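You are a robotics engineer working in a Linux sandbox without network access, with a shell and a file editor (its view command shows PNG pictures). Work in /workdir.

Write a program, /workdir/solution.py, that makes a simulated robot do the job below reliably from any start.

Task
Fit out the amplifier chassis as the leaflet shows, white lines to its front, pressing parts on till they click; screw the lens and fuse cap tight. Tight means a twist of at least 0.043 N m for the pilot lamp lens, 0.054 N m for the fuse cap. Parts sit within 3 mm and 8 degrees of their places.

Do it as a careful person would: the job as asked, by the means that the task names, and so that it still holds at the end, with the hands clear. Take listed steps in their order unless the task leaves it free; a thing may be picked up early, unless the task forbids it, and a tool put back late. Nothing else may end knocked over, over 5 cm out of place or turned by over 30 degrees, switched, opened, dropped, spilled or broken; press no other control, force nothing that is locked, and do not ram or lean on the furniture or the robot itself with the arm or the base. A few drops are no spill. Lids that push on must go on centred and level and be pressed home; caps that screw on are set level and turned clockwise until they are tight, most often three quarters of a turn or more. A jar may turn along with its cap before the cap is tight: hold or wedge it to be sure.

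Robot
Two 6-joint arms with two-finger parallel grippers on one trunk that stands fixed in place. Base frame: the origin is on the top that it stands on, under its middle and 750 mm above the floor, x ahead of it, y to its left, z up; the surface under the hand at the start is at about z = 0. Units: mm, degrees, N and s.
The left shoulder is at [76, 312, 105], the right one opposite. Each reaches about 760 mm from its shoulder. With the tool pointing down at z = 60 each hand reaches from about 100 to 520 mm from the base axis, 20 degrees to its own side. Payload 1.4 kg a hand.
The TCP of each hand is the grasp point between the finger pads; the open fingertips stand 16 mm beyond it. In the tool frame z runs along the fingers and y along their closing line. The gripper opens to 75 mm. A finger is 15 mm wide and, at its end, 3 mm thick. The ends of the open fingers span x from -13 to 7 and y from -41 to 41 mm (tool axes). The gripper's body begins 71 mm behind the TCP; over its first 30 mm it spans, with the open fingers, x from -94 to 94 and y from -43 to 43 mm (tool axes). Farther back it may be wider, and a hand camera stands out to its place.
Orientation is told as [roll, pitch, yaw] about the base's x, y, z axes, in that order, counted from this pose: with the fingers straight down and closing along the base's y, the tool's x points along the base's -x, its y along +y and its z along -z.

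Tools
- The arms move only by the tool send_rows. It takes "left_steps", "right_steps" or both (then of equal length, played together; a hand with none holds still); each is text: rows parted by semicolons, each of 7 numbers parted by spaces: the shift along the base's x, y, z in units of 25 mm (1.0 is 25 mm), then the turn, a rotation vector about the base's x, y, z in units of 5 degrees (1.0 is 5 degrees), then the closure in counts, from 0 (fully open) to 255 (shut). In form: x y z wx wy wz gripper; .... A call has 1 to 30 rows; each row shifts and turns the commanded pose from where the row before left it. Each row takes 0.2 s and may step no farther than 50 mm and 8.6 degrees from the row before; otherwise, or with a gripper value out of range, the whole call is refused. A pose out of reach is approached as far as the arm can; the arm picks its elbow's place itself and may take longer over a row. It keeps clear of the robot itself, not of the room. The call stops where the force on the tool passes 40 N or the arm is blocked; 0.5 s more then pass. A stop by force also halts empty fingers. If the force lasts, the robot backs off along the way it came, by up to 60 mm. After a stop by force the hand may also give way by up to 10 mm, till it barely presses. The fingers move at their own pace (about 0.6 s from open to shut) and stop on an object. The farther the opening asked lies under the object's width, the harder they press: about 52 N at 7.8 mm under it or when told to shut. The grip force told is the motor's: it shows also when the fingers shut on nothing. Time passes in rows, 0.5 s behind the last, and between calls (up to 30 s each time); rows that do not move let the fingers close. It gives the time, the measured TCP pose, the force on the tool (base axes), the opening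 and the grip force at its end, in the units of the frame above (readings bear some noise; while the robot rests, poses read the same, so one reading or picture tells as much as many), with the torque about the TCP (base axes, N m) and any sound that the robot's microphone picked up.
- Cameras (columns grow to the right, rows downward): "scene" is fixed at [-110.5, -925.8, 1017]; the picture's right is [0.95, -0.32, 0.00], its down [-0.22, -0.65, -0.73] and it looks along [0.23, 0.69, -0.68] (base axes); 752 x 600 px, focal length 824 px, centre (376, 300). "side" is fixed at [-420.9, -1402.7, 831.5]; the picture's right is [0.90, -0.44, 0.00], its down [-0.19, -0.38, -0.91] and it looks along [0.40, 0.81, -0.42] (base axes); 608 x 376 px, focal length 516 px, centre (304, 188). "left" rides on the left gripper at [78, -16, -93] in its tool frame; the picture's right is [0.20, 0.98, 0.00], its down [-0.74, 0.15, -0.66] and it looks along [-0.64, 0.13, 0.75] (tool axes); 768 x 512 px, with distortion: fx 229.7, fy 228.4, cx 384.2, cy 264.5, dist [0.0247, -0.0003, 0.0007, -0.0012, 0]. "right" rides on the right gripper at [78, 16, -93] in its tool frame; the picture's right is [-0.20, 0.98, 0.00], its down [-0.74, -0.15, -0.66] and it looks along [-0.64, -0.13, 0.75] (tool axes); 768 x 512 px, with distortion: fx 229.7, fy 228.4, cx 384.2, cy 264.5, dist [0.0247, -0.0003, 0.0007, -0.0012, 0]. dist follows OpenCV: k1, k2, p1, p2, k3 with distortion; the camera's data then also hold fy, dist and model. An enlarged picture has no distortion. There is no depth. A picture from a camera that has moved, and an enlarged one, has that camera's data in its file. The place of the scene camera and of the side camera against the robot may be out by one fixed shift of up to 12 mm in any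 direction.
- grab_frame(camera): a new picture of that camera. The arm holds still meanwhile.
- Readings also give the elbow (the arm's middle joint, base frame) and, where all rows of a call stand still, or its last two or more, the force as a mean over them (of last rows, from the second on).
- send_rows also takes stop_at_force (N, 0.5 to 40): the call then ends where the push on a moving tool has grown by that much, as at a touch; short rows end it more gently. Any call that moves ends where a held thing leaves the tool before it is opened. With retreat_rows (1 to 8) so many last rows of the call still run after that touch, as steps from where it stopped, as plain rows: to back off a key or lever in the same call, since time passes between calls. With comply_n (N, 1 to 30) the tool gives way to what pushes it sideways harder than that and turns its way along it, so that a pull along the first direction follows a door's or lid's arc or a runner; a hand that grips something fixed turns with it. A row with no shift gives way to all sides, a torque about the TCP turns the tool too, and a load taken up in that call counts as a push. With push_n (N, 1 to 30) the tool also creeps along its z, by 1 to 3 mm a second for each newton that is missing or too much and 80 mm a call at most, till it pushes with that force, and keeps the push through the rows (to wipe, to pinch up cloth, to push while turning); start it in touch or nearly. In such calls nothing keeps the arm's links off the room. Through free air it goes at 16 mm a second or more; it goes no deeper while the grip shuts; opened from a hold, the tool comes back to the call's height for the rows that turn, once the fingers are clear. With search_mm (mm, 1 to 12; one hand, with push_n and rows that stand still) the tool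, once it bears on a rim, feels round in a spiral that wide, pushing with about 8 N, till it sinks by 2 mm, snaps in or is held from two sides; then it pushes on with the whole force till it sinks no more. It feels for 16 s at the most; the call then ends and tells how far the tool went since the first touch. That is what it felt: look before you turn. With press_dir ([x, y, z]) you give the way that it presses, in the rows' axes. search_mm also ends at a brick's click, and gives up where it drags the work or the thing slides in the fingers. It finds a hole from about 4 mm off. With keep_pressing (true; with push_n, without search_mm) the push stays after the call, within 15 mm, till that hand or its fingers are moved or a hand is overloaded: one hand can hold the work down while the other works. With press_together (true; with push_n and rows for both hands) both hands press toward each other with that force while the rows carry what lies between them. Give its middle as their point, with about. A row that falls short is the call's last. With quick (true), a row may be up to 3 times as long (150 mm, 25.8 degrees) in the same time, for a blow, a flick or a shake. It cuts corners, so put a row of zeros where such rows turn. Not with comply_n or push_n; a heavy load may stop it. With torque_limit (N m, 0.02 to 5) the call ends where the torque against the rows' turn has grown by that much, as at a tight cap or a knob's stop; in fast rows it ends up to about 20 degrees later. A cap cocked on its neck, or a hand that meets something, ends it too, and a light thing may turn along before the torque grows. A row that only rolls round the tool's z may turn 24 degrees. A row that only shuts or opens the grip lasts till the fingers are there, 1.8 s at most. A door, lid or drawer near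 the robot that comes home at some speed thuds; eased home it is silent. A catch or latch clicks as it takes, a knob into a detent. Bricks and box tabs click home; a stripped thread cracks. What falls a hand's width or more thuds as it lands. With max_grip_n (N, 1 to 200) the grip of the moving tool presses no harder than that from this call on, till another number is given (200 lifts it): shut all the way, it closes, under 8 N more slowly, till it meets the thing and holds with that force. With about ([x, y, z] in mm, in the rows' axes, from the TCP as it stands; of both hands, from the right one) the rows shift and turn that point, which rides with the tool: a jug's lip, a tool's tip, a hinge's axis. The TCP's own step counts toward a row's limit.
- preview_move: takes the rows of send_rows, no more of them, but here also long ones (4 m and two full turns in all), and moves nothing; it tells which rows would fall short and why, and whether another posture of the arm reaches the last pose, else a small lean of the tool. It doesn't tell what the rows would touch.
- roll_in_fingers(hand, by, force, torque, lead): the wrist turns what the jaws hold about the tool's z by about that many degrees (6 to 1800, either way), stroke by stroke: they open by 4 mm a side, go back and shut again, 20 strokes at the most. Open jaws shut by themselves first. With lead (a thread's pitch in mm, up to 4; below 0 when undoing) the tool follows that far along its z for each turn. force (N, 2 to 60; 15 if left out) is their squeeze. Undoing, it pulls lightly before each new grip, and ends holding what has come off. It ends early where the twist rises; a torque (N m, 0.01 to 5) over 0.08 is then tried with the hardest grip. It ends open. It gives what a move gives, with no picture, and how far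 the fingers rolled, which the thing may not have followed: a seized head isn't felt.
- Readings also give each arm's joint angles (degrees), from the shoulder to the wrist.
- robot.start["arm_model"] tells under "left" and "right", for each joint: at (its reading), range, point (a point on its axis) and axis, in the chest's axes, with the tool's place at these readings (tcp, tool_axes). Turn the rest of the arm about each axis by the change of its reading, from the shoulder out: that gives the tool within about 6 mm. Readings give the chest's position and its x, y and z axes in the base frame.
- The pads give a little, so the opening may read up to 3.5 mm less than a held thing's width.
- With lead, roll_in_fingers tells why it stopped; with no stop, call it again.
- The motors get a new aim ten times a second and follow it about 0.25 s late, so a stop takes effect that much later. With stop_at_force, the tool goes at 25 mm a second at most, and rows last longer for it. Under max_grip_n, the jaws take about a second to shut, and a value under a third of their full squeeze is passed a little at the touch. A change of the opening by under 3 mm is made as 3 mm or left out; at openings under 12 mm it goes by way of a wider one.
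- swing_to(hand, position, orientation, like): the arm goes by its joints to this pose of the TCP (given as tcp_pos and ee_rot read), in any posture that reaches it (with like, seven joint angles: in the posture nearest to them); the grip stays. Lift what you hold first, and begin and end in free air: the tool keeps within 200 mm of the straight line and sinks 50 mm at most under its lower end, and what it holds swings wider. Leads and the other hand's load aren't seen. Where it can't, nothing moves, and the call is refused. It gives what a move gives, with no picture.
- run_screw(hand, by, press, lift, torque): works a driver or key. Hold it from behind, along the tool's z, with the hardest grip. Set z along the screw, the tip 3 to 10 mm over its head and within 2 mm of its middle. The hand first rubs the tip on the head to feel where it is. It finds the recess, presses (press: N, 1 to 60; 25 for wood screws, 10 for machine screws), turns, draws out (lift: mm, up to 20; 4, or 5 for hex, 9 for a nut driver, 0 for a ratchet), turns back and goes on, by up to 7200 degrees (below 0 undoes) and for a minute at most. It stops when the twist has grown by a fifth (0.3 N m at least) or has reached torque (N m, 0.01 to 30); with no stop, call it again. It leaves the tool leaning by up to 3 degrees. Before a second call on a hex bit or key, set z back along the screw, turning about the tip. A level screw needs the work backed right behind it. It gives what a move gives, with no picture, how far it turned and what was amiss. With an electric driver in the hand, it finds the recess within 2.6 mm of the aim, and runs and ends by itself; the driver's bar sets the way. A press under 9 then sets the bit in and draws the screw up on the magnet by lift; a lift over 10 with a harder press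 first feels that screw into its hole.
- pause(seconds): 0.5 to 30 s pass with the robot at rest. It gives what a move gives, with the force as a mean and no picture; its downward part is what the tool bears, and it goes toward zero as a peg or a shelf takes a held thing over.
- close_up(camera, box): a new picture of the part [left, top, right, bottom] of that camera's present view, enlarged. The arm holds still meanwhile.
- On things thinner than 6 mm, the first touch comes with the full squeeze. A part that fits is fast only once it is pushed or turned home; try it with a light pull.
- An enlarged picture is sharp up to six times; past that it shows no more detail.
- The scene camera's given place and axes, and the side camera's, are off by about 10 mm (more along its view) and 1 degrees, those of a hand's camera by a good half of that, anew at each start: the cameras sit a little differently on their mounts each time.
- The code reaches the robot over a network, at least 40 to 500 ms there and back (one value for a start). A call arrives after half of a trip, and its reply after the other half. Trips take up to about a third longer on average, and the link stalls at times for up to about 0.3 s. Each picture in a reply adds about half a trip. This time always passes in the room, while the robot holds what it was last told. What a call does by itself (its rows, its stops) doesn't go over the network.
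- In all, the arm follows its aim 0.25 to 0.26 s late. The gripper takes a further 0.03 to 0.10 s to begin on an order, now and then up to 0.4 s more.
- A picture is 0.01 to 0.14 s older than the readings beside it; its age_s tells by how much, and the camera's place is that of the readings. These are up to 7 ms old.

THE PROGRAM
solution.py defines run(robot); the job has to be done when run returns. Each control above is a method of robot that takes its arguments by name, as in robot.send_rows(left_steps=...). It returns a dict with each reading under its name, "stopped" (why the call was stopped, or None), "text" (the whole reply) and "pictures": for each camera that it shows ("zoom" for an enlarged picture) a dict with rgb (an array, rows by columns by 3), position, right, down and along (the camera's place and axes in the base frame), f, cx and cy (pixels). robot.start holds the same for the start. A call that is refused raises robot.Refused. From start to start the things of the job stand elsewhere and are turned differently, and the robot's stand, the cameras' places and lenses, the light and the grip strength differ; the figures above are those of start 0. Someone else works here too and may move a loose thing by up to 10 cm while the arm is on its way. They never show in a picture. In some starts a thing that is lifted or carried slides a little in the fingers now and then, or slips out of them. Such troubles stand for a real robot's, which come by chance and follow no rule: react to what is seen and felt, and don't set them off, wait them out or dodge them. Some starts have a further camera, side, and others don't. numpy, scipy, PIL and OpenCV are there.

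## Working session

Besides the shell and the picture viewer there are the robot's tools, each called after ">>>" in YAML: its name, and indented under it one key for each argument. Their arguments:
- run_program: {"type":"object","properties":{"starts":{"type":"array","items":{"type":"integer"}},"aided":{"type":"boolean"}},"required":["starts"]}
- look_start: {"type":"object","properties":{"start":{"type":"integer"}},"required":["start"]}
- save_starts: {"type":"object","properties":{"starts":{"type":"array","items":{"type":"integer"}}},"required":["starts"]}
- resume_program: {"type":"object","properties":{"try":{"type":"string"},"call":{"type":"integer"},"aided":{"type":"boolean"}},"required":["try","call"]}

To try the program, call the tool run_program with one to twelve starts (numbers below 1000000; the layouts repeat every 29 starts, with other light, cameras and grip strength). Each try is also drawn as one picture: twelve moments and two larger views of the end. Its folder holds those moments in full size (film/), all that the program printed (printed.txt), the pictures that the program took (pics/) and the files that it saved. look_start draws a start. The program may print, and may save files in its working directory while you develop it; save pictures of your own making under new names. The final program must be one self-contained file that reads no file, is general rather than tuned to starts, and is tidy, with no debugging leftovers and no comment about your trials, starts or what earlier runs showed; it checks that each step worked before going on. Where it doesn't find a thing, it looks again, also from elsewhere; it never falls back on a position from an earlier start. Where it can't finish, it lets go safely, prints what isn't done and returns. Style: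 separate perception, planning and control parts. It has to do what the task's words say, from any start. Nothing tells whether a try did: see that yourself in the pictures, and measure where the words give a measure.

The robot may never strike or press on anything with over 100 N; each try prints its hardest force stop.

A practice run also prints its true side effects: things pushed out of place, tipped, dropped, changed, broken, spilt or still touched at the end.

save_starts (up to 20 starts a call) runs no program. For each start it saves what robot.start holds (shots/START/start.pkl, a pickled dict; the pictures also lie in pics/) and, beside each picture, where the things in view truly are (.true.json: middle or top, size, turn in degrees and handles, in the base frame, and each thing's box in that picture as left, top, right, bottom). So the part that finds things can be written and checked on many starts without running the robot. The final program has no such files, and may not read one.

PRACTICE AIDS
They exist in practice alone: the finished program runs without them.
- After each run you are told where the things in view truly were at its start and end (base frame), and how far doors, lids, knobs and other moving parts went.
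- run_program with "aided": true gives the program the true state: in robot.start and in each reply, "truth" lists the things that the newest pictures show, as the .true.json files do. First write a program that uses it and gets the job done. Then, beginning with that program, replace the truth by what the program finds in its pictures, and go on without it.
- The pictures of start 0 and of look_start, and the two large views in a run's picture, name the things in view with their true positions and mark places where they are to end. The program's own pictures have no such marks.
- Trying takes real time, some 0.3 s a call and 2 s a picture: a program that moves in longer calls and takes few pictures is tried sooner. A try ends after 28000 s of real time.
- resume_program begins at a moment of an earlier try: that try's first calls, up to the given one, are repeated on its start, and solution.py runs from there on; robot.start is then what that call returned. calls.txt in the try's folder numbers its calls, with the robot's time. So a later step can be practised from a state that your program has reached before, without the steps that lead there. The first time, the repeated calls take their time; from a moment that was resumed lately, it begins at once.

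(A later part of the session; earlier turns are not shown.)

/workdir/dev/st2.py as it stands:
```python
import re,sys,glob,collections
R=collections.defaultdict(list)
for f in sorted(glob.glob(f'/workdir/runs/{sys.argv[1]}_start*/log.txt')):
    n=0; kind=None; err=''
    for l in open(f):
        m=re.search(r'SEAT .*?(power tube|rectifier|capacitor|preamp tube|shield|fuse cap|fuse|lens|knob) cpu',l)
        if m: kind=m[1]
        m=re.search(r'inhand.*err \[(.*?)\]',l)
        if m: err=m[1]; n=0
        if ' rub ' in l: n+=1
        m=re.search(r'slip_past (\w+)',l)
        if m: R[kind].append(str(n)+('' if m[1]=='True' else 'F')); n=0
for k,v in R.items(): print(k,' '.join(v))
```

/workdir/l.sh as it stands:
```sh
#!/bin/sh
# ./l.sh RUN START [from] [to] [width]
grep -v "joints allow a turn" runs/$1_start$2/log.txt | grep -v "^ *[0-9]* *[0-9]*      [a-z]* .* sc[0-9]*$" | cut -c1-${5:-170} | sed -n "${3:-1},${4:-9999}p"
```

>>> run_program:
  starts: [174,175,179,180,183,187,189,190,191,196,197,200]
  aided: true

```text
start 174: the program ran to its end; ended at 2004 s after 1137 calls; force stops 0; side effects: none; picture: runs/029_start174/film.png
truly, at the start (base frame, mm): mains fuse middle [217.0, 347.0, 25.0], turned -90.0 degrees; power tube middle [416.0, 348.0, 16.0], turned -5.0 degrees; power tube middle [417.0, 586.0, 16.0], turned -165.0 degrees; rectifier tube middle [275.0, 530.0, 25.0], turned 125.0 degrees; filter capacitor middle [216.0, 414.0, 25.0], turned 41.0 degrees; preamp tube middle [270.0, 452.0, 42.0], turned -90.0 degrees; preamp tube middle [206.0, 528.0, 19.0], turned -173.0 degrees; preamp tube middle [216.0, 473.0, 19.0], turned -31.0 degrees; tube shield middle [227.0, -267.0, 21.0], turned -52.0 degrees;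 tube shield middle [339.0, -287.0, 41.0], turned -90.0 degrees; tube shield middle [339.0, -339.0, 41.0], turned -90.0 degrees; fuse cap middle [166.0, -270.0, 22.0], turned 172.0 degrees; pilot lamp lens middle [232.0, -184.0, 17.0], turned 0.0 degrees; amplifier knob middle [327.0, -145.0, 18.0], turned -45.0 degrees; amplifier knob middle [329.0, -224.0, 18.0], turned -97.0 degrees; amplifier knob middle [276.0, -243.0, 18.0], turned -80.0 degrees
truly, at the end (base frame, mm): power tube middle [310.0, 240.0, 99.0], turned -92.0 degrees; power tube middle [310.0, 178.0, 99.0], turned -90.0 degrees; rectifier tube middle [310.0, 116.0, 104.0], turned -90.0 degrees; filter capacitor middle [254.0, 96.0, 95.0], turned -93.0 degrees; preamp tube middle [256.0, 265.0, 88.0], turned -45.0 degrees; preamp tube middle [256.0, 161.0, 88.0], turned -3.0 degrees; preamp tube middle [256.0, 213.0, 88.0], turned 161.0 degrees; tube shield middle [256.0, 161.0, 91.0], turned 61.0 degrees; tube shield middle [256.0, 265.0, 91.0], turned -120.0 degrees; tube shield middle [256.0, 213.0, 91.0], turned -57.0 degrees; fuse cap middle [200.0, -60.0, 83.0], turned 117.0 degrees; pilot lamp lens middle [200.0, 5.0, 67.0], turned 179.0 degrees; amplifier knob middle [200.0, 265.0, 71.0], turned -90.0 degrees; amplifier knob middle [200.0, 169.0, 71.0], turned -88.0 degrees; amplifier knob middle [200.0, 217.0, 71.0], turned -88.0 degrees; amplifier knob middle [200.0, 121.0, 71.0], turned -87.0 degrees
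LEFT [] cpu 163 mem 324 real 3893

start 175: the program ran to its end; ended at 1360 s after 886 calls; force stops 0; side effects: none; picture: runs/029_start175/film.png
truly, at the start (base frame, mm): mains fuse middle [217.0, 447.0, 25.0], turned -90.0 degrees; power tube middle [295.0, 509.0, 49.0], turned -126.0 degrees; power tube middle [331.0, 451.0, 51.0], turned -120.0 degrees; rectifier tube middle [288.0, 590.0, 53.0], turned 134.0 degrees; filter capacitor middle [277.0, 728.0, 16.0], turned -87.0 degrees; preamp tube middle [221.0, 623.0, 19.0], turned 156.0 degrees; preamp tube middle [196.0, 553.0, 19.0], turned -146.0 degrees; preamp tube middle [355.0, 695.0, 10.0], turned 80.0 degrees; tube shield middle [334.0, -151.0, 21.0], turned -172.0 degrees; tube shield middle [280.0, -143.0, 21.0], turned -95.0 degrees; tube shield middle [168.0, -179.0, 21.0], turned -9.0 degrees; fuse cap middle [211.0, -68.0, 22.0], turned -177.0 degrees; pilot lamp lens middle [339.0, -84.0, 17.0], turned -90.0 degrees; amplifier knob middle [265.0, -71.0, 18.0], turned -28.0 degrees; amplifier knob middle [224.0, -108.0, 18.0], turned 91.0 degrees; amplifier knob middle [258.0, -193.0, 18.0], turned 93.0 degrees
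truly, at the end (base frame, mm): power tube middle [310.0, 278.0, 99.0], turned -91.0 degrees; power tube middle [310.0, 340.0, 99.0], turned -91.0 degrees; rectifier tube middle [310.0, 216.0, 104.0], turned -89.0 degrees; filter capacitor middle [255.0, 196.0, 95.0], turned -89.0 degrees; preamp tube middle [256.0, 365.0, 88.0], turned 56.0 degrees; preamp tube middle [256.0, 313.0, 88.0], turned -64.0 degrees; preamp tube middle [256.0, 261.0, 88.0], turned -154.0 degrees; tube shield middle [256.0, 261.0, 91.0], turned 153.0 degrees; tube shield middle [256.0, 313.0, 91.0], turned -44.0 degrees; tube shield middle [256.0, 365.0, 91.0], turned -147.0 degrees; fuse cap middle [200.0, 40.0, 83.0], turned -74.0 degrees; pilot lamp lens middle [200.0, 105.0, 67.0], turned -3.0 degrees; amplifier knob middle [200.0, 173.0, 71.0], turned -89.0 degrees; amplifier knob middle [200.0, 317.0, 71.0], turned -91.0 degrees; amplifier knob middle [200.0, 269.0, 71.0], turned -88.0 degrees; amplifier knob middle [200.0, 221.0, 71.0], turned -90.0 degrees
LEFT [] cpu 130 mem 303 real 3196

start 179: the program ran to its end; ended at 1598 s after 994 calls; force stops 0; side effects: none; picture: runs/029_start179/film.png
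truly, at the start (base frame, mm): mains fuse middle [217.0, 447.0, 25.0], turned -90.0 degrees; power tube middle [283.0, 622.0, 24.0], turned -143.0 degrees; power tube middle [296.0, 441.0, 49.0], turned -17.0 degrees; rectifier tube middle [420.0, 685.0, 15.0], turned -165.0 degrees; filter capacitor middle [428.0, 552.0, 16.0], turned 178.0 degrees; preamp tube middle [241.0, 595.0, 19.0], turned -19.0 degrees; preamp tube middle [203.0, 527.0, 19.0], turned -116.0 degrees; preamp tube middle [221.0, 646.0, 19.0], turned 118.0 degrees; tube shield middle [339.0, -135.0, 41.0], turned -90.0 degrees; tube shield middle [327.0, -195.0, 21.0], turned -6.0 degrees; tube shield middle [152.0, -195.0, 21.0], turned -59.0 degrees; fuse cap middle [138.0, 93.0, 22.0], turned -142.0 degrees; pilot lamp lens middle [325.0, -29.0, 17.0], turned -62.0 degrees; amplifier knob middle [222.0, -89.0, 18.0], turned -125.0 degrees; amplifier knob middle [333.0, -81.0, 18.0], turned 85.0 degrees; amplifier knob middle [276.0, -143.0, 18.0], turned -80.0 degrees
truly, at the end (base frame, mm): power tube middle [310.0, 278.0, 99.0], turned -90.0 degrees; power tube middle [310.0, 340.0, 99.0], turned -90.0 degrees; rectifier tube middle [310.0, 216.0, 104.0], turned -91.0 degrees; filter capacitor middle [254.0, 196.0, 95.0], turned -92.0 degrees; preamp tube middle [256.0, 261.0, 88.0], turned 14.0 degrees; preamp tube middle [256.0, 365.0, 88.0], turned -101.0 degrees; preamp tube middle [256.0, 313.0, 88.0], turned -37.0 degrees; tube shield middle [256.0, 365.0, 91.0], turned -149.0 degrees; tube shield middle [256.0, 313.0, 91.0], turned -151.0 degrees; tube shield middle [256.0, 261.0, 91.0], turned -161.0 degrees; fuse cap middle [200.0, 40.0, 83.0], turned 3.0 degrees; pilot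 lamp lens middle [200.0, 105.0, 67.0], turned 1.0 degrees; amplifier knob middle [200.0, 365.0, 71.0], turned -90.0 degrees; amplifier knob middle [200.0, 317.0, 71.0], turned -91.0 degrees; amplifier knob middle [200.0, 269.0, 71.0], turned -87.0 degrees; amplifier knob middle [200.0, 221.0, 71.0], turned -89.0 degrees
LEFT [] cpu 127 mem 326 real 3515

start 180: the program ran to its end; ended at 1950 s after 1039 calls; force stops 2, the hardest at 42 N; side effects: none; picture: runs/029_start180/film.png
truly, at the start (base frame, mm): mains fuse middle [217.0, 447.0, 25.0], turned -90.0 degrees; power tube middle [413.0, 653.0, 15.0], turned 18.0 degrees; power tube middle [331.0, 451.0, 51.0], turned -120.0 degrees; rectifier tube middle [252.0, 623.0, 25.0], turned -41.0 degrees; filter capacitor middle [225.0, 537.0, 25.0], turned -17.0 degrees; preamp tube middle [270.0, 552.0, 42.0], turned -90.0 degrees; preamp tube middle [270.0, 502.0, 42.0], turned -90.0 degrees; preamp tube middle [270.0, 452.0, 42.0], turned -90.0 degrees; tube shield middle [290.0, -192.0, 21.0], turned 89.0 degrees; tube shield middle [339.0, -187.0, 41.0], turned -90.0 degrees; tube shield middle [284.0, -241.0, 21.0], turned -12.0 degrees; fuse cap middle [136.0, 14.0, 22.0], turned -135.0 degrees; pilot lamp lens middle [312.0, -25.0, 17.0], turned -46.0 degrees; amplifier knob middle [256.0, -29.0, 18.0], turned 167.0 degrees; amplifier knob middle [279.0, -75.0, 18.0], turned -71.0 degrees; amplifier knob middle [286.0, -144.0, 18.0], turned -42.0 degrees
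truly, at the end (base frame, mm): power tube middle [310.0, 278.0, 99.0], turned -91.0 degrees; power tube middle [310.0, 340.0, 99.0], turned -90.0 degrees; rectifier tube middle [310.0, 216.0, 104.0], turned -90.0 degrees; filter capacitor middle [254.0, 196.0, 95.0], turned -89.0 degrees; preamp tube middle [256.0, 365.0, 88.0], turned -45.0 degrees; preamp tube middle [256.0, 313.0, 88.0], turned 0.0 degrees; preamp tube middle [256.0, 261.0, 88.0], turned 0.0 degrees; tube shield middle [256.0, 261.0, 91.0], turned 153.0 degrees; tube shield middle [256.0, 365.0, 92.0], turned 4.0 degrees; tube shield middle [256.0, 313.0, 91.0], turned -166.0 degrees; fuse cap middle [200.0, 40.0, 83.0], turned -103.0 degrees; pilot lamp lens middle [200.0, 105.0, 67.0], turned 48.0 degrees; amplifier knob middle [200.0, 173.0, 71.0], turned -92.0 degrees; amplifier knob middle [200.0, 317.0, 71.0], turned -91.0 degrees; amplifier knob middle [200.0, 269.0, 71.0], turned -89.0 degrees; amplifier knob middle [200.0, 221.0, 71.0], turned -88.0 degrees
LEFT [] cpu 141 mem 329 real 4315

start 183: the program ran to its end; ended at 1645 s after 1028 calls; force stops 0; side effects: none; picture: runs/029_start183/film.png
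truly, at the start (base frame, mm): power tube middle [223.0, 648.0, 25.0], turned -31.0 degrees; power tube middle [293.0, 450.0, 49.0], turned 34.0 degrees; rectifier tube middle [298.0, 670.0, 22.0], turned 67.0 degrees; filter capacitor middle [272.0, 604.0, 25.0], turned -131.0 degrees; preamp tube middle [210.0, 587.0, 19.0], turned 49.0 degrees; preamp tube middle [381.0, 419.0, 10.0], turned -39.0 degrees; preamp tube middle [215.0, 491.0, 19.0], turned -18.0 degrees; tube shield middle [339.0, -135.0, 41.0], turned -90.0 degrees; tube shield middle [339.0, -187.0, 41.0], turned -90.0 degrees; tube shield middle [298.0, -250.0, 21.0], turned -156.0 degrees; fuse cap middle [155.0, -28.0, 22.0], turned -154.0 degrees; pilot lamp lens middle [339.0, -84.0, 17.0], turned -90.0 degrees; amplifier knob middle [276.0, -47.0, 18.0], turned -70.0 degrees; amplifier knob middle [250.0, -98.0, 18.0], turned -39.0 degrees; amplifier knob middle [276.0, -143.0, 18.0], turned -80.0 degrees; amplifier knob middle [235.0, -156.0, 18.0], turned 89.0 degrees
truly, at the end (base frame, mm): power tube middle [310.0, 278.0, 99.0], turned -88.0 degrees; power tube middle [310.0, 340.0, 99.0], turned -91.0 degrees; rectifier tube middle [310.0, 216.0, 104.0], turned -91.0 degrees; filter capacitor middle [254.0, 196.0, 95.0], turned -89.0 degrees; preamp tube middle [256.0, 365.0, 88.0], turned 141.0 degrees; preamp tube middle [256.0, 261.0, 88.0], turned 127.0 degrees; preamp tube middle [256.0, 313.0, 88.0], turned -12.0 degrees; tube shield middle [256.0, 365.0, 91.0], turned -44.0 degrees; tube shield middle [256.0, 313.0, 91.0], turned -1.0 degrees; tube shield middle [256.0, 261.0, 91.0], turned 134.0 degrees; fuse cap middle [200.0, 40.0, 83.0], turned -124.0 degrees; pilot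 lamp lens middle [200.0, 105.0, 67.0], turned -3.0 degrees; amplifier knob middle [200.0, 365.0, 71.0], turned -89.0 degrees; amplifier knob middle [200.0, 269.0, 71.0], turned -90.0 degrees; amplifier knob middle [200.0, 221.0, 71.0], turned -89.0 degrees; amplifier knob middle [200.0, 317.0, 71.0], turned -89.0 degrees
LEFT [] cpu 138 mem 314 real 3901

start 187: the program ran to its end; ended at 2068 s after 1189 calls; force stops 0; side effects: none; picture: runs/029_start187/film.png
truly, at the start (base frame, mm): power tube middle [207.0, 532.0, 25.0], turned 146.0 degrees; power tube middle [231.0, 722.0, 16.0], turned -93.0 degrees; rectifier tube middle [273.0, 623.0, 25.0], turned 57.0 degrees; filter capacitor middle [216.0, 582.0, 25.0], turned -131.0 degrees; preamp tube middle [215.0, 487.0, 19.0], turned -79.0 degrees; preamp tube middle [270.0, 502.0, 42.0], turned -90.0 degrees; preamp tube middle [286.0, 415.0, 19.0], turned -85.0 degrees; tube shield middle [339.0, -135.0, 41.0], turned -90.0 degrees; tube shield middle [339.0, -187.0, 41.0], turned -90.0 degrees; tube shield middle [339.0, -239.0, 41.0], turned -90.0 degrees; fuse cap middle [193.0, -223.0, 22.0], turned 5.0 degrees; pilot lamp lens middle [339.0, -84.0, 17.0], turned -90.0 degrees; amplifier knob middle [276.0, -47.0, 18.0], turned -70.0 degrees; amplifier knob middle [276.0, -95.0, 18.0], turned -125.0 degrees; amplifier knob middle [276.0, -143.0, 18.0], turned -80.0 degrees; amplifier knob middle [257.0, -195.0, 18.0], turned 112.0 degrees
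truly, at the end (base frame, mm): power tube middle [310.0, 340.0, 99.0], turned -89.0 degrees; power tube middle [310.0, 278.0, 99.0], turned -90.0 degrees; rectifier tube middle [310.0, 216.0, 104.0], turned -90.0 degrees; filter capacitor middle [254.0, 196.0, 95.0], turned -88.0 degrees; preamp tube middle [256.0, 313.0, 88.0], turned -178.0 degrees; preamp tube middle [256.0, 365.0, 88.0], turned -46.0 degrees; preamp tube middle [256.0, 261.0, 88.0], turned 62.0 degrees; tube shield middle [256.0, 365.0, 91.0], turned 147.0 degrees; tube shield middle [256.0, 313.0, 91.0], turned 16.0 degrees; tube shield middle [256.0, 261.0, 91.0], turned 0.0 degrees; fuse cap middle [200.0, 40.0, 83.0], turned -170.0 degrees; pilot lamp lens middle [200.0, 105.0, 67.0], turned -3.0 degrees; amplifier knob middle [200.0, 365.0, 71.0], turned -91.0 degrees; amplifier knob middle [200.0, 317.0, 71.0], turned -93.0 degrees; amplifier knob middle [200.0, 269.0, 71.0], turned -90.0 degrees; amplifier knob middle [200.0, 221.0, 71.0], turned -89.0 degrees
LEFT [] cpu 224 mem 330 real 4062

start 189: the program ran to its end; ended at 1857 s after 1163 calls; force stops 0; side effects: none; picture: runs/029_start189/film.png
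truly, at the start (base frame, mm): power tube middle [331.0, 417.0, 51.0], turned -65.0 degrees; power tube middle [226.0, 477.0, 25.0], turned -164.0 degrees; rectifier tube middle [230.0, 363.0, 24.0], turned -35.0 degrees; filter capacitor middle [201.0, 426.0, 25.0], turned 127.0 degrees; preamp tube middle [296.0, 364.0, 19.0], turned -179.0 degrees; preamp tube middle [282.0, 467.0, 19.0], turned -122.0 degrees; preamp tube middle [270.0, 302.0, 42.0], turned -90.0 degrees; tube shield middle [283.0, -291.0, 21.0], turned -156.0 degrees; tube shield middle [331.0, -364.0, 21.0], turned -99.0 degrees; tube shield middle [185.0, -289.0, 21.0], turned -133.0 degrees; fuse cap middle [154.0, -199.0, 22.0], turned -165.0 degrees; pilot lamp lens middle [339.0, -234.0, 17.0], turned -90.0 degrees; amplifier knob middle [328.0, -183.0, 18.0], turned 107.0 degrees; amplifier knob middle [224.0, -179.0, 18.0], turned -25.0 degrees; amplifier knob middle [225.0, -341.0, 18.0], turned -120.0 degrees; amplifier knob middle [276.0, -341.0, 18.0], turned -50.0 degrees
truly, at the end (base frame, mm): power tube middle [310.0, 190.0, 99.0], turned -91.0 degrees; power tube middle [310.0, 128.0, 99.0], turned -92.0 degrees; rectifier tube middle [310.0, 66.0, 104.0], turned -91.0 degrees; filter capacitor middle [254.0, 46.0, 95.0], turned -90.0 degrees; preamp tube middle [256.0, 111.0, 88.0], turned 110.0 degrees; preamp tube middle [256.0, 163.0, 88.0], turned 135.0 degrees; preamp tube middle [256.0, 215.0, 88.0], turned -45.0 degrees; tube shield middle [256.0, 163.0, 91.0], turned 119.0 degrees; tube shield middle [256.0, 215.0, 91.0], turned 136.0 degrees; tube shield middle [256.0, 111.0, 91.0], turned 149.0 degrees; fuse cap middle [200.0, -110.0, 83.0], turned -22.0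 degrees; pilot lamp lens middle [200.0, -45.0, 67.0], turned 60.0 degrees; amplifier knob middle [200.0, 23.0, 71.0], turned -86.0 degrees; amplifier knob middle [200.0, 167.0, 71.0], turned -90.0 degrees; amplifier knob middle [200.0, 119.0, 71.0], turned -92.0 degrees; amplifier knob middle [200.0, 71.0, 71.0], turned -90.0 degrees
LEFT [] cpu 183 mem 328 real 3989

start 190: the program ran to its end; ended at 1622 s after 990 calls; force stops 0; side effects: none; picture: runs/029_start190/film.png
truly, at the start (base frame, mm): mains fuse middle [217.0, 347.0, 25.0], turned -90.0 degrees; power tube middle [269.0, 608.0, 16.0], turned -111.0 degrees; power tube middle [331.0, 351.0, 51.0], turned -120.0 degrees; rectifier tube middle [207.0, 454.0, 25.0], turned -88.0 degrees; filter capacitor middle [331.0, 409.0, 46.0], turned -110.0 degrees; preamp tube middle [270.0, 452.0, 42.0], turned -90.0 degrees; preamp tube middle [346.0, 619.0, 10.0], turned -87.0 degrees; preamp tube middle [264.0, 507.0, 19.0], turned 83.0 degrees; tube shield middle [339.0, -235.0, 41.0], turned -90.0 degrees; tube shield middle [277.0, -241.0, 21.0], turned -86.0 degrees; tube shield middle [215.0, -231.0, 21.0], turned 127.0 degrees; fuse cap middle [148.0, -27.0, 22.0], turned -116.0 degrees; pilot lamp lens middle [339.0, -184.0, 17.0], turned -90.0 degrees; amplifier knob middle [225.0, -139.0, 18.0], turned -153.0 degrees; amplifier knob middle [276.0, -195.0, 18.0], turned -125.0 degrees; amplifier knob middle [276.0, -295.0, 18.0], turned -51.0 degrees
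truly, at the end (base frame, mm): power tube middle [310.0, 178.0, 99.0], turned -91.0 degrees; power tube middle [310.0, 240.0, 99.0], turned -92.0 degrees; rectifier tube middle [310.0, 116.0, 104.0], turned -90.0 degrees; filter capacitor middle [254.0, 96.0, 95.0], turned -88.0 degrees; preamp tube middle [256.0, 265.0, 88.0], turned -45.0 degrees; preamp tube middle [256.0, 161.0, 88.0], turned -52.0 degrees; preamp tube middle [256.0, 213.0, 88.0], turned 119.0 degrees; tube shield middle [256.0, 265.0, 91.0], turned 26.0 degrees; tube shield middle [256.0, 213.0, 91.0], turned 135.0 degrees; tube shield middle [256.0, 161.0, 91.0], turned 146.0 degrees; fuse cap middle [200.0, -60.0, 83.0], turned 64.0 degrees; pilot lamp lens middle [200.0, 5.0, 67.0], turned 32.0 degrees; amplifier knob middle [200.0, 265.0, 71.0], turned -91.0 degrees; amplifier knob middle [200.0, 169.0, 71.0], turned -87.0 degrees; amplifier knob middle [200.0, 217.0, 71.0], turned -90.0 degrees; amplifier knob middle [200.0, 121.0, 71.0], turned -88.0 degrees
LEFT [] cpu 153 mem 323 real 3560

start 191: the program ran to its end; ended at 1819 s after 956 calls; force stops 0; side effects: none; picture: runs/029_start191/film.png
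truly, at the start (base frame, mm): mains fuse middle [217.0, 347.0, 25.0], turned -90.0 degrees; power tube middle [247.0, 627.0, 15.0], turned -78.0 degrees; power tube middle [370.0, 348.0, 15.0], turned 13.0 degrees; rectifier tube middle [331.0, 525.0, 56.0], turned -75.0 degrees; filter capacitor middle [331.0, 409.0, 46.0], turned -110.0 degrees; preamp tube middle [270.0, 452.0, 42.0], turned -90.0 degrees; preamp tube middle [228.0, 407.0, 19.0], turned -24.0 degrees; preamp tube middle [249.0, 489.0, 19.0], turned 70.0 degrees; tube shield middle [339.0, -235.0, 41.0], turned -90.0 degrees; tube shield middle [339.0, -287.0, 41.0], turned -90.0 degrees; tube shield middle [161.0, -137.0, 21.0], turned -93.0 degrees; fuse cap middle [234.0, -352.0, 22.0], turned 150.0 degrees; pilot lamp lens middle [339.0, -184.0, 17.0], turned -90.0 degrees; amplifier knob middle [239.0, -152.0, 18.0], turned -164.0 degrees; amplifier knob middle [276.0, -195.0, 18.0], turned -125.0 degrees; amplifier knob middle [225.0, -243.0, 18.0], turned 64.0 degrees
truly, at the end (base frame, mm): power tube middle [310.0, 178.0, 99.0], turned -90.0 degrees; power tube middle [310.0, 240.0, 99.0], turned -88.0 degrees; rectifier tube middle [310.0, 116.0, 104.0], turned -92.0 degrees; filter capacitor middle [254.0, 96.0, 95.0], turned -90.0 degrees; preamp tube middle [256.0, 265.0, 88.0], turned -45.0 degrees; preamp tube middle [256.0, 213.0, 88.0], turned 132.0 degrees; tube shield middle [256.0, 265.0, 91.0], turned -135.0 degrees; tube shield middle [256.0, 213.0, 91.0], turned 120.0 degrees; tube shield middle [255.0, 161.0, 91.0], turned -76.0 degrees; fuse cap middle [200.0, -60.0, 83.0], turned 53.0 degrees; pilot lamp lens middle [200.0, 5.0, 67.0], turned 122.0 degrees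; amplifier knob middle [200.0, 265.0, 71.0], turned -88.0 degrees; amplifier knob middle [200.0, 121.0, 71.0], turned -90.0 degrees; amplifier knob middle [200.0, 217.0, 71.0], turned -92.0 degrees; amplifier knob middle [200.0, 169.0, 71.0], turned -93.0 degrees; amplifier knob middle [200.0, 73.0, 71.0], turned -90.0 degrees
LEFT [] cpu 140 mem 312 real 3862

start 196: the program ran to its end; ended at 239 s after 141 calls; force stops 0; side effects: none; picture: runs/029_start196/film.png
truly, at the start (base frame, mm): mains fuse middle [216.0, 446.0, 25.0], turned -98.0 degrees; power tube middle [379.0, 601.0, 15.0], turned 8.0 degrees; power tube middle [331.0, 451.0, 51.0], turned -120.0 degrees; rectifier tube middle [212.0, 524.0, 25.0], turned 58.0 degrees; filter capacitor middle [331.0, 509.0, 46.0], turned -110.0 degrees; preamp tube middle [253.0, 637.0, 19.0], turned -57.0 degrees; preamp tube middle [231.0, 588.0, 19.0], turned 92.0 degrees; preamp tube middle [231.0, 473.0, 23.0], turned 81.0 degrees; tube shield middle [226.0, -203.0, 21.0], turned 149.0 degrees; tube shield middle [339.0, -187.0, 41.0], turned -90.0 degrees; tube shield middle [193.0, -251.0, 21.0], turned -162.0 degrees; fuse cap middle [157.0, -50.0, 22.0], turned -7.0 degrees; pilot lamp lens middle [234.0, -82.0, 17.0], turned 122.0 degrees; amplifier knob middle [330.0, -79.0, 18.0], turned 131.0 degrees; amplifier knob middle [277.0, -118.0, 18.0], turned 64.0 degrees; amplifier knob middle [223.0, -139.0, 18.0], turned 48.0 degrees
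truly, at the end (base frame, mm): mains fuse middle [218.0, 447.0, 25.0], turned -98.0 degrees; power tube middle [429.0, 690.0, 16.0], turned -6.0 degrees; power tube middle [310.0, 340.0, 99.0], turned -90.0 degrees; rectifier tube middle [212.0, 524.0, 25.0], turned 58.0 degrees; filter capacitor middle [331.0, 509.0, 46.0], turned -110.0 degrees; preamp tube middle [253.0, 637.0, 19.0], turned -57.0 degrees; preamp tube middle [231.0, 588.0, 19.0], turned 92.0 degrees; preamp tube middle [231.0, 473.0, 23.0], turned 81.0 degrees; tube shield middle [226.0, -203.0, 21.0], turned 149.0 degrees; tube shield middle [339.0, -187.0, 41.0], turned -90.0 degrees; tube shield middle [193.0, -251.0, 21.0], turned -162.0 degrees; fuse cap middle [157.0, -50.0, 22.0], turned -7.0 degrees; pilot lamp lens middle [234.0, -82.0, 17.0], turned 122.0 degrees; amplifier knob middle [330.0, -79.0, 18.0], turned 131.0 degrees; amplifier knob middle [277.0, -118.0, 18.0], turned 64.0 degrees; amplifier knob middle [223.0, -139.0, 18.0], turned 47.0 degrees
Stopped: no way is found to take a power tube.
LEFT ['second power socket', 'rectifier socket', 'capacitor socket', 'preamp socket 1', 'preamp socket 2', 'preamp socket 3', 'preamp tube 1', 'preamp tube 2', 'preamp tube 3', 'fuse holder', 'pilot lamp', 'fuse holder', 'shaft 1', 'shaft 2', 'shaft 3', 'shaft 4', 'shaft 5'] cpu 65 mem 329 real 506

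start 197: the program ran to its end; ended at 294 s after 190 calls; force stops 0; side effects: none; picture: runs/029_start197/film.png
truly, at the start (base frame, mm): mains fuse middle [217.0, 397.0, 25.0], turned -90.0 degrees; power tube middle [424.0, 591.0, 15.0], turned -155.0 degrees; power tube middle [219.0, 499.0, 25.0], turned -134.0 degrees; rectifier tube middle [291.0, 575.0, 25.0], turned 84.0 degrees; filter capacitor middle [331.0, 459.0, 46.0], turned -110.0 degrees; preamp tube middle [212.0, 449.0, 19.0], turned -85.0 degrees; preamp tube middle [229.0, 554.0, 19.0], turned -107.0 degrees; preamp tube middle [326.0, 403.0, 37.0], turned -34.0 degrees; tube shield middle [224.0, -245.0, 21.0], turned 163.0 degrees; tube shield middle [339.0, -237.0, 41.0], turned -90.0 degrees; tube shield middle [345.0, -308.0, 21.0], turned 124.0 degrees; fuse cap middle [192.0, -194.0, 22.0], turned -119.0 degrees; pilot lamp lens middle [339.0, -134.0, 17.0], turned -90.0 degrees; amplifier knob middle [305.0, -80.0, 18.0], turned -77.0 degrees; amplifier knob middle [276.0, -145.0, 18.0], turned -125.0 degrees; amplifier knob middle [325.0, -183.0, 18.0], turned -42.0 degrees
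truly, at the end (base frame, mm): mains fuse middle [217.0, 397.0, 25.0], turned -90.0 degrees; power tube middle [424.0, 591.0, 15.0], turned -155.0 degrees; power tube middle [310.0, 290.0, 99.0], turned -89.0 degrees; rectifier tube middle [288.0, 575.0, 25.0], turned 161.0 degrees; filter capacitor middle [331.0, 459.0, 46.0], turned -110.0 degrees; preamp tube middle [212.0, 444.0, 19.0], turned -89.0 degrees; preamp tube middle [230.0, 557.0, 19.0], turned 60.0 degrees; preamp tube middle [326.0, 403.0, 37.0], turned -35.0 degrees; tube shield middle [224.0, -245.0, 21.0], turned 163.0 degrees; tube shield middle [339.0, -237.0, 41.0], turned -90.0 degrees; tube shield middle [345.0, -308.0, 21.0], turned 124.0 degrees; fuse cap middle [192.0, -194.0, 22.0], turned -119.0 degrees; pilot lamp lens middle [339.0, -134.0, 17.0], turned -90.0 degrees; amplifier knob middle [305.0, -80.0, 18.0], turned -77.0 degrees; amplifier knob middle [276.0, -145.0, 18.0], turned -125.0 degrees; amplifier knob middle [325.0, -183.0, 18.0], turned -42.0 degrees
Stopped: no way is found to take a power tube.
LEFT ['second power socket', 'rectifier socket', 'capacitor socket', 'preamp socket 1', 'preamp socket 2', 'preamp socket 3', 'preamp tube 1', 'preamp tube 2', 'preamp tube 3', 'fuse holder', 'pilot lamp', 'fuse holder', 'shaft 1', 'shaft 2', 'shaft 3', 'shaft 4', 'shaft 5'] cpu 69 mem 322 real 606

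start 200: the program ran to its end; ended at 1660 s after 940 calls; force stops 0; side effects: none; picture: runs/029_start200/film.png
truly, at the start (base frame, mm): mains fuse middle [217.0, 347.0, 25.0], turned -90.0 degrees; power tube middle [239.0, 482.0, 24.0], turned -56.0 degrees; power tube middle [331.0, 351.0, 51.0], turned -120.0 degrees; rectifier tube middle [388.0, 594.0, 15.0], turned 45.0 degrees; filter capacitor middle [331.0, 409.0, 46.0], turned -110.0 degrees; preamp tube middle [276.0, 534.0, 19.0], turned 175.0 degrees; preamp tube middle [300.0, 493.0, 19.0], turned 2.0 degrees; preamp tube middle [211.0, 409.0, 19.0], turned 56.0 degrees; tube shield middle [339.0, -235.0, 41.0], turned -90.0 degrees; tube shield middle [339.0, -287.0, 41.0], turned -90.0 degrees; tube shield middle [207.0, -177.0, 21.0], turned -63.0 degrees; fuse cap middle [190.0, -241.0, 22.0], turned -68.0 degrees; pilot lamp lens middle [339.0, -184.0, 17.0], turned -90.0 degrees; amplifier knob middle [276.0, -147.0, 18.0], turned -70.0 degrees; amplifier knob middle [276.0, -195.0, 18.0], turned -125.0 degrees; amplifier knob middle [276.0, -243.0, 18.0], turned -80.0 degrees
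truly, at the end (base frame, mm): power tube middle [310.0, 178.0, 99.0], turned -91.0 degrees; power tube middle [310.0, 240.0, 99.0], turned -90.0 degrees; rectifier tube middle [310.0, 116.0, 104.0], turned -90.0 degrees; filter capacitor middle [254.0, 96.0, 95.0], turned -89.0 degrees; preamp tube middle [256.0, 213.0, 88.0], turned 177.0 degrees; preamp tube middle [256.0, 161.0, 88.0], turned -155.0 degrees; tube shield middle [256.0, 265.0, 91.0], turned -103.0 degrees; tube shield middle [256.0, 213.0, 91.0], turned -118.0 degrees; tube shield middle [256.0, 161.0, 91.0], turned 136.0 degrees; fuse cap middle [200.0, -60.0, 83.0], turned 112.0 degrees; pilot lamp lens middle [200.0, 5.0, 67.0], turned 111.0 degrees; amplifier knob middle [200.0, 265.0, 71.0], turned -89.0 degrees; amplifier knob middle [200.0, 169.0, 71.0], turned -93.0 degrees; amplifier knob middle [200.0, 217.0, 71.0], turned -89.0 degrees; amplifier knob middle [200.0, 121.0, 71.0], turned -91.0 degrees; amplifier knob middle [200.0, 73.0, 71.0], turned -90.0 degrees
LEFT [] cpu 142 mem 330 real 3767
```

```bash
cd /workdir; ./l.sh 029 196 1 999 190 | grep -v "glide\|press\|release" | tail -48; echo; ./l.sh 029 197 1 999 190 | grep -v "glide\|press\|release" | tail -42
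```

```text
  43    58   inplace #1 cam0.2 True like -0.20 fuse [-42. 247. 25.] t0.0 | err [1. 1. 0.] t8
  44    80    travel off 1.5/0.4 22s [49.7 -27.6 107.7 80. -0.2 0.1] [50. -28. 108. 80. 0. 0.]
  44    80 SURVEY left [0. 0.2 0.6 -1.8 0.9 0.3] leaflet [112.1 5.6 0.3] missing {} cpu 25 mem 329 real 191
  80   127 SURVEY right [0.1 0. 0.9 1. 1.3 -3.1] leaflet [112.1 5.6 0.3] missing {} cpu 36 mem 329 real 271
  80   127 SEAT first power socket power tube cpu 36 mem 329 real 271
  80   127  TAKE left SEAT c4.4 [72.1 250.9 51.4] t0 lean12 h51 gap28 tool12>12 to [51. 140. 61.] t0
  83   130   again #16 cam0.5 True moved 1.2 like 0.71 power tub [ 72.8 250.7 50.5] t0.0 l150 | err [ 0.8 -0.3 -0.5] t0 dl0
  87   137   grip moved [-0. -0.1 -0.8] foot[72.8 250.7 12. ] t0.0 F[-0.9 -0.9 0.7] Mz-0.02 gap27.6 g59 aim[-0.4 0.7 0.5]
  88   138   taken foot[70.9 248.7 31.5] t1.0 F[-0.6 -0.3 0. ] Mz0.00 gap27.6 g59 aim[0.9 1.3 5.5]
  91   143   inhand #17 cam0.3  by [1.4 2.6 0.1] like 0.66 power tub [ 54.1 143.4 123.4] t1.5 l-180 | err [1.1 0.4 0.4] t1 dl-1
  94   153     rub 1.5 foot[51.5 140.1 64.2] t0.8 F[0.5 -0.2 0.6] Mz0.04 gap27.4 g58 aim[-4.4 -1.4 0.8]
  94   153   slip_past True
  97   158    > heard: snap
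 102   163   inplace #18 cam0.2 True like 0.69 power tub [ 51. 140. 99.5] t0.0 l-180 | err [0. 0. 0.5] t0 dl0
 102   163 SEAT second power socket power tube cpu 37 mem 329 real 387
 102   163  TAKE left park c57.9 [119.8 401.1 15.9] t93 lean112 h8 gap32 tool24>29 to [-116.5 520. 16. ] t90
 105   172   again #19 cam0.2 True moved 1.1 like 0.63 power tub [119.7 402.1 15.6] t92.8 l-178 | err [-0.3 1.1 0.6] t93
 109   178   grip moved [-0.1 0.1 0.1] foot[122.5 363.8 17.5] t92.8 F[0.5 -0.8 0.2] Mz0.00 gap31.2 g59 aim[0.4 -0.2 0.8]
 110   180   taken foot[121.2 367.1 37. ] t93.5 F[-0.2 -0.2 0.2] Mz-0.01 gap31.2 g59 aim[1.8 1.2 6.9]
 111   184    > stopped in row 10 (left hand): the held thing left the tool; the commanded pose is now the measured one
 112   185 PRINT power tube: the power tube has left the fingers
 112   185  SEARCH power tube [47.8 553.9 120.4]
 121   195  searched True ['power tub [172.2 489.7 15.9] t92.8 l-11? | err [ 2.2 -0.3 -0.1] t93']
 122   198    get_clear right [-0.4 0.2 -0.3]
 122   198  SEARCH power tube [172.2 489.7 15.9]
 125   204  searched True ['power tub [170.8 490.3 15.6] t92.8 l-13? | err [ 0.8 0.3 -0.4] t93']
 125   204 PRINT power tube: no way is found to take a power tube
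 126   207    get_clear left [0.2 -0.7 0. ]
 127   208    get_clear right [0. 0. 0.]
 127   208  SEARCH power tube [170.8 490.3 15.6]
 130   213  searched True ['power tub [170.7 490.4 15.6] t92.8 l-14? | err [ 0.7 0.4 -0.4] t93']
 130   213 PRINT power tube: no way is found to take a power tube
 131   217    get_clear left [-0.1 0.3 0.6]
 132   218    get_clear right [0. 0. 0.]
 132   218  SEARCH power tube [170.7 490.4 15.6]
 135   223  searched True ['power tub [170.5 490.7 15.5] t92.8 l-14? | err [ 0.5 0.7 -0.5] t93']
 135   223 PRINT power tube: no way is found to take a power tube
 136   226    get_clear left [-0. -0.1 -0.2]
 137   228    get_clear right [0. 0. 0.]
 137   228  SEARCH power tube [170.5 490.7 15.5]
 140   233  searched True ['power tub [170.6 490.6 15.5] t92.8 l-14? | err [ 0.6 0.6 -0.5] t93']
 140   233 PRINT Stopped: no way is found to take a power tube.
 141   239 PRINT LEFT ['second power socket', 'rectifier socket', 'capacitor socket', 'preamp socket 1', 'preamp socket 2', 'preamp socket 3', 'preamp tube 1', 'preamp tube 2', 'preamp tube 

 109   165   taken foot[-9.4 376.2 47.1] t92.1 F[-1.4 -0.1 -0.5] Mz0.04 gap27.4 g55 aim[0.9 0.9 3.6]
 112   169   inhand #24 cam0.4  by [-1.7 0.1 -0.2] like 0.95 power tub [-80. 370.8 40.4] t89.6 l29? | err [-1. -0.2 -1.6] t91
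 115   173   touch_down None
 118   178  TAKE left park c19.6 [-79.9 370.8 23.5] t90 lean57 h54 gap28 tool33>57 to [-95. 370. 9.] t0
 121   181   again #25 cam0.6 True moved 2.4 like 0.76 power tub [-78. 371.8 24.5] t92.8 l32? | err [-0. 0.8 -0.5] t93
 124   185     close_in True 2 [-1.1 1.1 1.2] tcp[-72.3 358.8 32. ] F[-1.2 -0.7 -0.5] Mz0.03 gap44.4 g0 aim[1.7 -0.9 0.4]
 125   186   grip moved [0.3 -0.4 -0.2] foot[-96.8 405.4 26.4] t92.8 F[0.2 0.6 1.1] Mz-0.04 gap27.4 g55 aim[1.3 -0.4 0.6]
 126   188   taken foot[-95.1 404.3 48.1] t92.9 F[-0.1 0.2 -1.1] Mz-0.02 gap27.4 g55 aim[2.3 0.7 3.8]
 129   195   inhand #26 cam0.4  by [-2.6 -0.1 -0.2] like 0.93 power tub [-96.9 370. 62.7] t0.4 l42? | err [ 0.1 0. -1.3] t1 dl-48
 132   199   touch_down None
 135   203  TAKE left SEAT c3.5 [-94.9 370.6 46.5] t1 lean0 h58 gap28 tool1>0 to [51. 140. 61.] t0
 138   208   again #27 cam0.3 True moved 2.1 like 0.80 power tub [-95.5 372.4 47.4] t0.0 l93? | err [-0.5 0.4 -0.6] t0 dl3
 141   211   again #28 cam0.3 True moved 0.6 like 1.07 power tub [-95.5 371.8 47.6] t0.0 l89 | err [-0.5 -0.2 -0.4] t0 dl-1
 141   211   replan
 141   211  TAKE left SEAT c3.7 [-95.5 371.8 47.6] t0 lean0 h51 gap28 tool0>0 to [51. 140. 61.] t0
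 145   221   again #29 cam0.4 True moved 0.8 like 0.98 power tub [-94.8 372.2 47.4] t0.0 l89 | err [ 0.2 0.2 -0.6] t0 dl-1
 149   227   grip moved [-1.2 -1.2 -1.1] foot[-94.8 372.2 8.9] t0.0 F[0.2 0.1 -0.2] Mz-0.01 gap27.4 g54 aim[-0.2 1.2 1.3]
 150   229   taken foot[-95.7 370.6 29.1] t0.6 F[0.8 0.4 -0.1] Mz-0.01 gap27.4 g55 aim[0.2 0.7 4.7]
 153   234   inhand #30 cam0.4  by [-0.9 3.1 0.2] like 0.68 power tub [ 50.6 144.2 121.5] t0.4 l-180 | err [-0.4 0.2 0.5] t0 dl-1
 157   239   slip_past True
 160   243    > heard: snap
 165   248   inplace #31 cam0.2 True like 0.62 power tub [ 51. 140. 99.5] t0.0 l-180 | err [0. 0. 0.5] t0 dl-1
 165   248 SEAT second power socket power tube cpu 49 mem 322 real 527
 165   248  SEARCH power tube [206.6 501.4 16. ]
 168   256  searched True ['power tub [283.2 511.1 21.5] t104.7 l97?']
 168   256 PRINT power tube: no way is found to take a power tube
 169   259    get_clear left [0.1 1.7 0.1]
 170   260    get_clear right [-0.1 0. 0.4]
 170   260  SEARCH power tube [283.2 511.1 21.5]
 176   268  searched True ['power tub [222.7 518.6 15.8] t92.8 l-32?']
 176   268 PRINT power tube: no way is found to take a power tube
 177   271    get_clear left [-0.5 0.2 -0.4]
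 178   272    get_clear right [0. 0. 0.]
 178   272  SEARCH power tube [222.7 518.6 15.8]
 181   277  searched True ['power tub [292.7 512. 15.7] t92.8 l-82?']
 181   277 PRINT power tube: no way is found to take a power tube
 182   280    get_clear left [-1.1 1.2 2.4]
 183   281    get_clear right [0. 0. 0.]
 183   281  SEARCH power tube [292.7 512. 15.7]
 189   289  searched True ['power tub [226.5 511.6 17.5] t96.5 l-59?']
 189   289 PRINT Stopped: no way is found to take a power tube.
 190   294 PRINT LEFT ['second power socket', 'rectifier socket', 'capacitor socket', 'preamp socket 1', 'preamp socket 2', 'preamp socket 3', 'preamp tube 1', 'preamp tube 2', 'preamp tube 
```

```bash
cd /workdir; grep -H "PRINT\|SLID\|REFUSED\|SEARCH\|ROLL\|force on the tool\|blocked\|thud" runs/029_start{174,175,179,180,183,187,189,190,191,200}/log.txt | sed 's/runs.029_start//; s/.log.txt//' | cut -c1-150; python dev/st2.py 029
```

```text
174:  79   127  SEARCH red knob [-5. -362.5 0. ]
174: 106   164   inhand #22 cam0.3 SLID by [-4.3 1.2 -19.9] like 0.55 power tub [-156.3 520.6 15.7] t89.0 l89 | err [-0.3 -0.4 -0.3] t89
174: 152   234  TAKE left ROLL c-0.7 [157.8 485.1 17. ] t93 lean83 h36 gap0 tool10>10 to [132.5 517.5 18.9] t93
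174: 558   952 PRINT shield: the fingers met something on their way to the shield
174: 926  1657  SEARCH black knob [15.4 -422. 18.8]
174:1137  2004 PRINT LEFT [] cpu 163 mem 324 real 3893
175: 148   193  TAKE left ROLL c-1.0 [18.4 528.6 15.6] t90 lean89 h44 gap0 tool10>10 to [53.3 514.8 15.6] t90
175: 745  1152  SEARCH black knob [-34.5 -307.9 18.8]
175: 886  1360 PRINT LEFT [] cpu 130 mem 303 real 3196
179:  79   105  SEARCH red knob [-5. -362.5 0. ]
179: 183   238  TAKE left ROLL c12.3 [161.3 484.6 16.4] t92 lean73 h45 gap0 tool20>20 to [135.4 522.5 18.1] t92
179: 249   340  TAKE left ROLL c-2.4 [169.7 352. 16.8] t90 lean90 h32 gap0 tool10>10 to [153.3 318.4 16.8] t90
179: 994  1598 PRINT LEFT [] cpu 127 mem 326 real 3515
180: 111   186   inhand #20 cam0.3 SLID by [2. -6.4 -2.9] like 0.81 power tub [-90.3 398.4 42.4] t90.5 l-179? | err [-0.3 1.4 -3.6] t91
180: 215   367 PRINT capacitor: the capacitor has left the fingers
180: 215   367  SEARCH capacitor [-31.5 340.7 49.8]
180: 249   431 PRINT capacitor: the capacitor has slid in the fingers
180: 434   771   inhand #67 cam0.2 SLID by [-0.3 4. -10. ] like 1.08 shield [ -1.7 168.2 148. ] t1.7 | err [ 0.3 5.2 -6. ] t2
180: 446   795    > stopped in row 2 (left hand): the force on the tool passed its limit at 42 N (the readings are from after the stop); the commanded
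180: 460   813    > stopped in row 2 (left hand): the force on the tool passed its limit at 40 N (the readings are from after the stop); the commanded
180: 501   892   inhand #72 cam0.2 SLID by [-1.7 1. -6.4] like 0.68 shield [ -3.8 113.3 152.1] t1.7 | err [ 1.2 1.3 -0.9] t1
180: 800  1471  SEARCH black knob [20.3 -274.9 19.1]
180: 854  1572 PRINT black knob: the fingers met something on their way to the black knob
180: 900  1690 PRINT black knob: the black knob does not go onto the shaft 3
180: 924  1729 PRINT black knob: the black knob has left the fingers
180: 924  1729  SEARCH black knob [39.4 233.6 146.6]
180:1039  1950 PRINT LEFT [] cpu 141 mem 329 real 4315
183: 328   475   inhand #53 cam1.0 SLID by [4.9 -2.3 1.4] like 0.45 preamp tu [-45.7 382.2 54.3] t5.1 | err [ 5.3 -0.8 -2.7] t5
183: 418   596  TAKE left ROLL c-7.8 [122.3 219.5 10.6] t90 lean90 h31 gap0 tool0>0 to [113.8 189.8 10.6] t90
183: 428   611  TAKE left ROLL c-7.7 [124.1 220. 10.5] t90 lean90 h31 gap0 tool0>0 to [115.1 190.3 10.5] t90
183: 906  1430   inhand #108 cam0.2 SLID by [1.4 -6.5 -1.2] like 0.87 black kno [-56.5 60.9 91.8] t0.4 l178 | err [ 0.5 -3.1 -3.2] t1 dl-1
183: 942  1521 PRINT black knob: the black knob does not go onto the shaft 3
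183:1028  1645 PRINT LEFT [] cpu 138 mem 314 real 3901
187: 119   161  TAKE left ROLL c-9.9 [-28.6 522.9 15.8] t93 lean94 h48 gap0 tool10>10 to [8.7 505.6 17.7] t93
187: 424   650  SEARCH preamp tube [27.3 210.8 19.1]
187: 427   663 PRINT preamp tube: no way is found to take a preamp tube
187: 429   666  SEARCH preamp tube [27.1 211.3 19.5]
187: 432   676 PRINT preamp tube: no way is found to take a preamp tube
187: 434   680  SEARCH preamp tube [27.1 211.1 19.1]
187: 437   690 PRINT preamp tube: no way is found to take a preamp tube
187: 978  1607 PRINT black knob: the black knob has left the fingers
187: 978  1607  SEARCH black knob [-53. -257.8 37.5]
187:1028  1690  SEARCH red knob [7.7 -136.4 112.9]
187:1033  1706 PRINT red knob: no way is found to take a red knob
187:1040  1721  SEARCH red knob [-19.6 -167.9 68.3]
187:1050  1745  SEARCH red knob [-19.2 -167.7 68.5]
187:1060  1769  SEARCH red knob [9.7 -143.8 113.9]
187:1065  1784 PRINT red knob: no way is found to take a red knob
187:1072  1799  SEARCH red knob [-19.3 -168.2 68.5]
187:1082  1824  SEARCH red knob [-19.2 -167.7 68.5]
187:1102  1879  SEARCH red knob [-19.5 -168. 68.1]
187:1112  1903  SEARCH red knob [7.1 -138.5 113.5]
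187:1117  1918 PRINT red knob: no way is found to take a red knob
187:1124  1933  SEARCH red knob [-19.4 -168.3 67.9]
187:1134  1958  SEARCH red knob [-19.3 -167.5 68.3]
187:1189  2068 PRINT LEFT [] cpu 224 mem 330 real 4062
189: 189   256    > the left forearm leant on something, up to 15 N | stopped in row 5 (left hand): the arm was blocked; the commanded pose is now the
189: 189   256 PRINT rectifier: the left arm was stopped: stopped in row 5 (left hand): the arm was blocked; the commanded pose is now the measured on
189: 441   662 PRINT shield: the fingers met something on their way to the shield
189: 764  1146  SEARCH pilot lamp lens [103.9 -285.7 8.2]
189: 767  1156 PRINT pilot lamp lens: no way is found to take a pilot lamp lens
189: 772  1164  SEARCH pilot lamp lens [80.6 -284.6 16.4]
189: 778  1175  SEARCH pilot lamp lens [103.4 -284.9 9.7]
189: 781  1186 PRINT pilot lamp lens: no way is found to take a pilot lamp lens
189: 786  1194  SEARCH pilot lamp lens [80.7 -284.5 16.4]
189: 792  1204  SEARCH pilot lamp lens [80.9 -284.4 17.4]
189:1031  1650 PRINT black knob: the black knob's white line is not to be seen
189:1163  1857 PRINT LEFT [] cpu 183 mem 328 real 3989
190: 292   438  TAKE left ROLL c-8.6 [87.6 520. 10.3] t90 lean83 h30 gap0 tool10>10 to [116.5 509. 10.3] t90
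190: 532   810  SEARCH pilot lamp lens [80.4 -284.1 18.3]
190: 548   848  SEARCH pilot lamp lens [80.9 -283.6 17.1]
190: 948  1558 PRINT red knob: the red knob has slid in the fingers
190: 990  1622 PRINT LEFT [] cpu 153 mem 323 real 3560
191:  79   135  SEARCH fuse cap [-5. -362.5 0. ]
191:  88   144  TAKE left ROLL c-14.1 [111.3 248.4 16.2] t93 lean93 h40 gap0 tool0>0 to [125.5 209.8 18.1] t93
191: 158   271  TAKE left ROLL c-13.4 [-12. 526.9 15.5] t93 lean101 h46 gap0 tool10>10 to [-47.9 507. 17.4] t93
191: 168   292  TAKE left ROLL c-14.0 [-10.5 523.3 15.6] t93 lean93 h40 gap0 tool0>0 to [-46.8 504. 17.5] t93
191: 529   974 PRINT shield: the fingers met something on their way to the shield
191: 604  1112  SEARCH pilot lamp lens [80.8 -284.2 17.2]
191: 610  1124  SEARCH pilot lamp lens [80.8 -284.1 16.6]
191: 729  1344  SEARCH fuse cap [-126. -418.7 17.9]
191: 732  1354 PRINT fuse cap: no way is found to take a fuse cap
191: 956  1819 PRINT LEFT [] cpu 140 mem 312 real 3862
200: 597   986  SEARCH pilot lamp lens [80.6 -284.1 17.7]
200: 603   996  SEARCH pilot lamp lens [81. -283.9 16.9]
200: 940  1660 PRINT LEFT [] cpu 142 mem 330 real 3767
power tube 0 0 0 0 0 0 0 0 1 1 0 1 0 0 1 1 0 0 1 0 0 0
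rectifier 0 0 0 0 1 0 1 0 1 1
capacitor 2 1 0 3 0 3 5 0 5 0
preamp tube 1 1 0 0 0 0 4 1 0 1 1 1 1 0 0 2 0 1 1 0 0 4 1 0 1 1 1 1 0 2
shield 0 0 0 0 0 1 0 1 0 0 0 1 0 1 0 0 0 1 0 1 0 0 0 0 1 1 0 1 0 1 0 0 0 0 0 0 0 1 0 0 0 1 0 0 0 0 0 0 0 0 0 0 0 1 0 0 0 0 0 0
fuse 0 0 1 0 0 0 0 1 0 1
lens 0 0 0 0 1 2 1 0 0 1
fuse cap 1 1 1 1 0 1 1 1 1 1
knob 0 1 0 1 1 0 0 1 0 0 0 0 0 5F 3 0 0 0 5F 5F 3 2 2 3 5F 4 5F 5F 0 1 1 0 3 0 0 3 0 0 1 3 0 4 0 0 1 0 0 0 0 1 1 5 1 0 1 0
```

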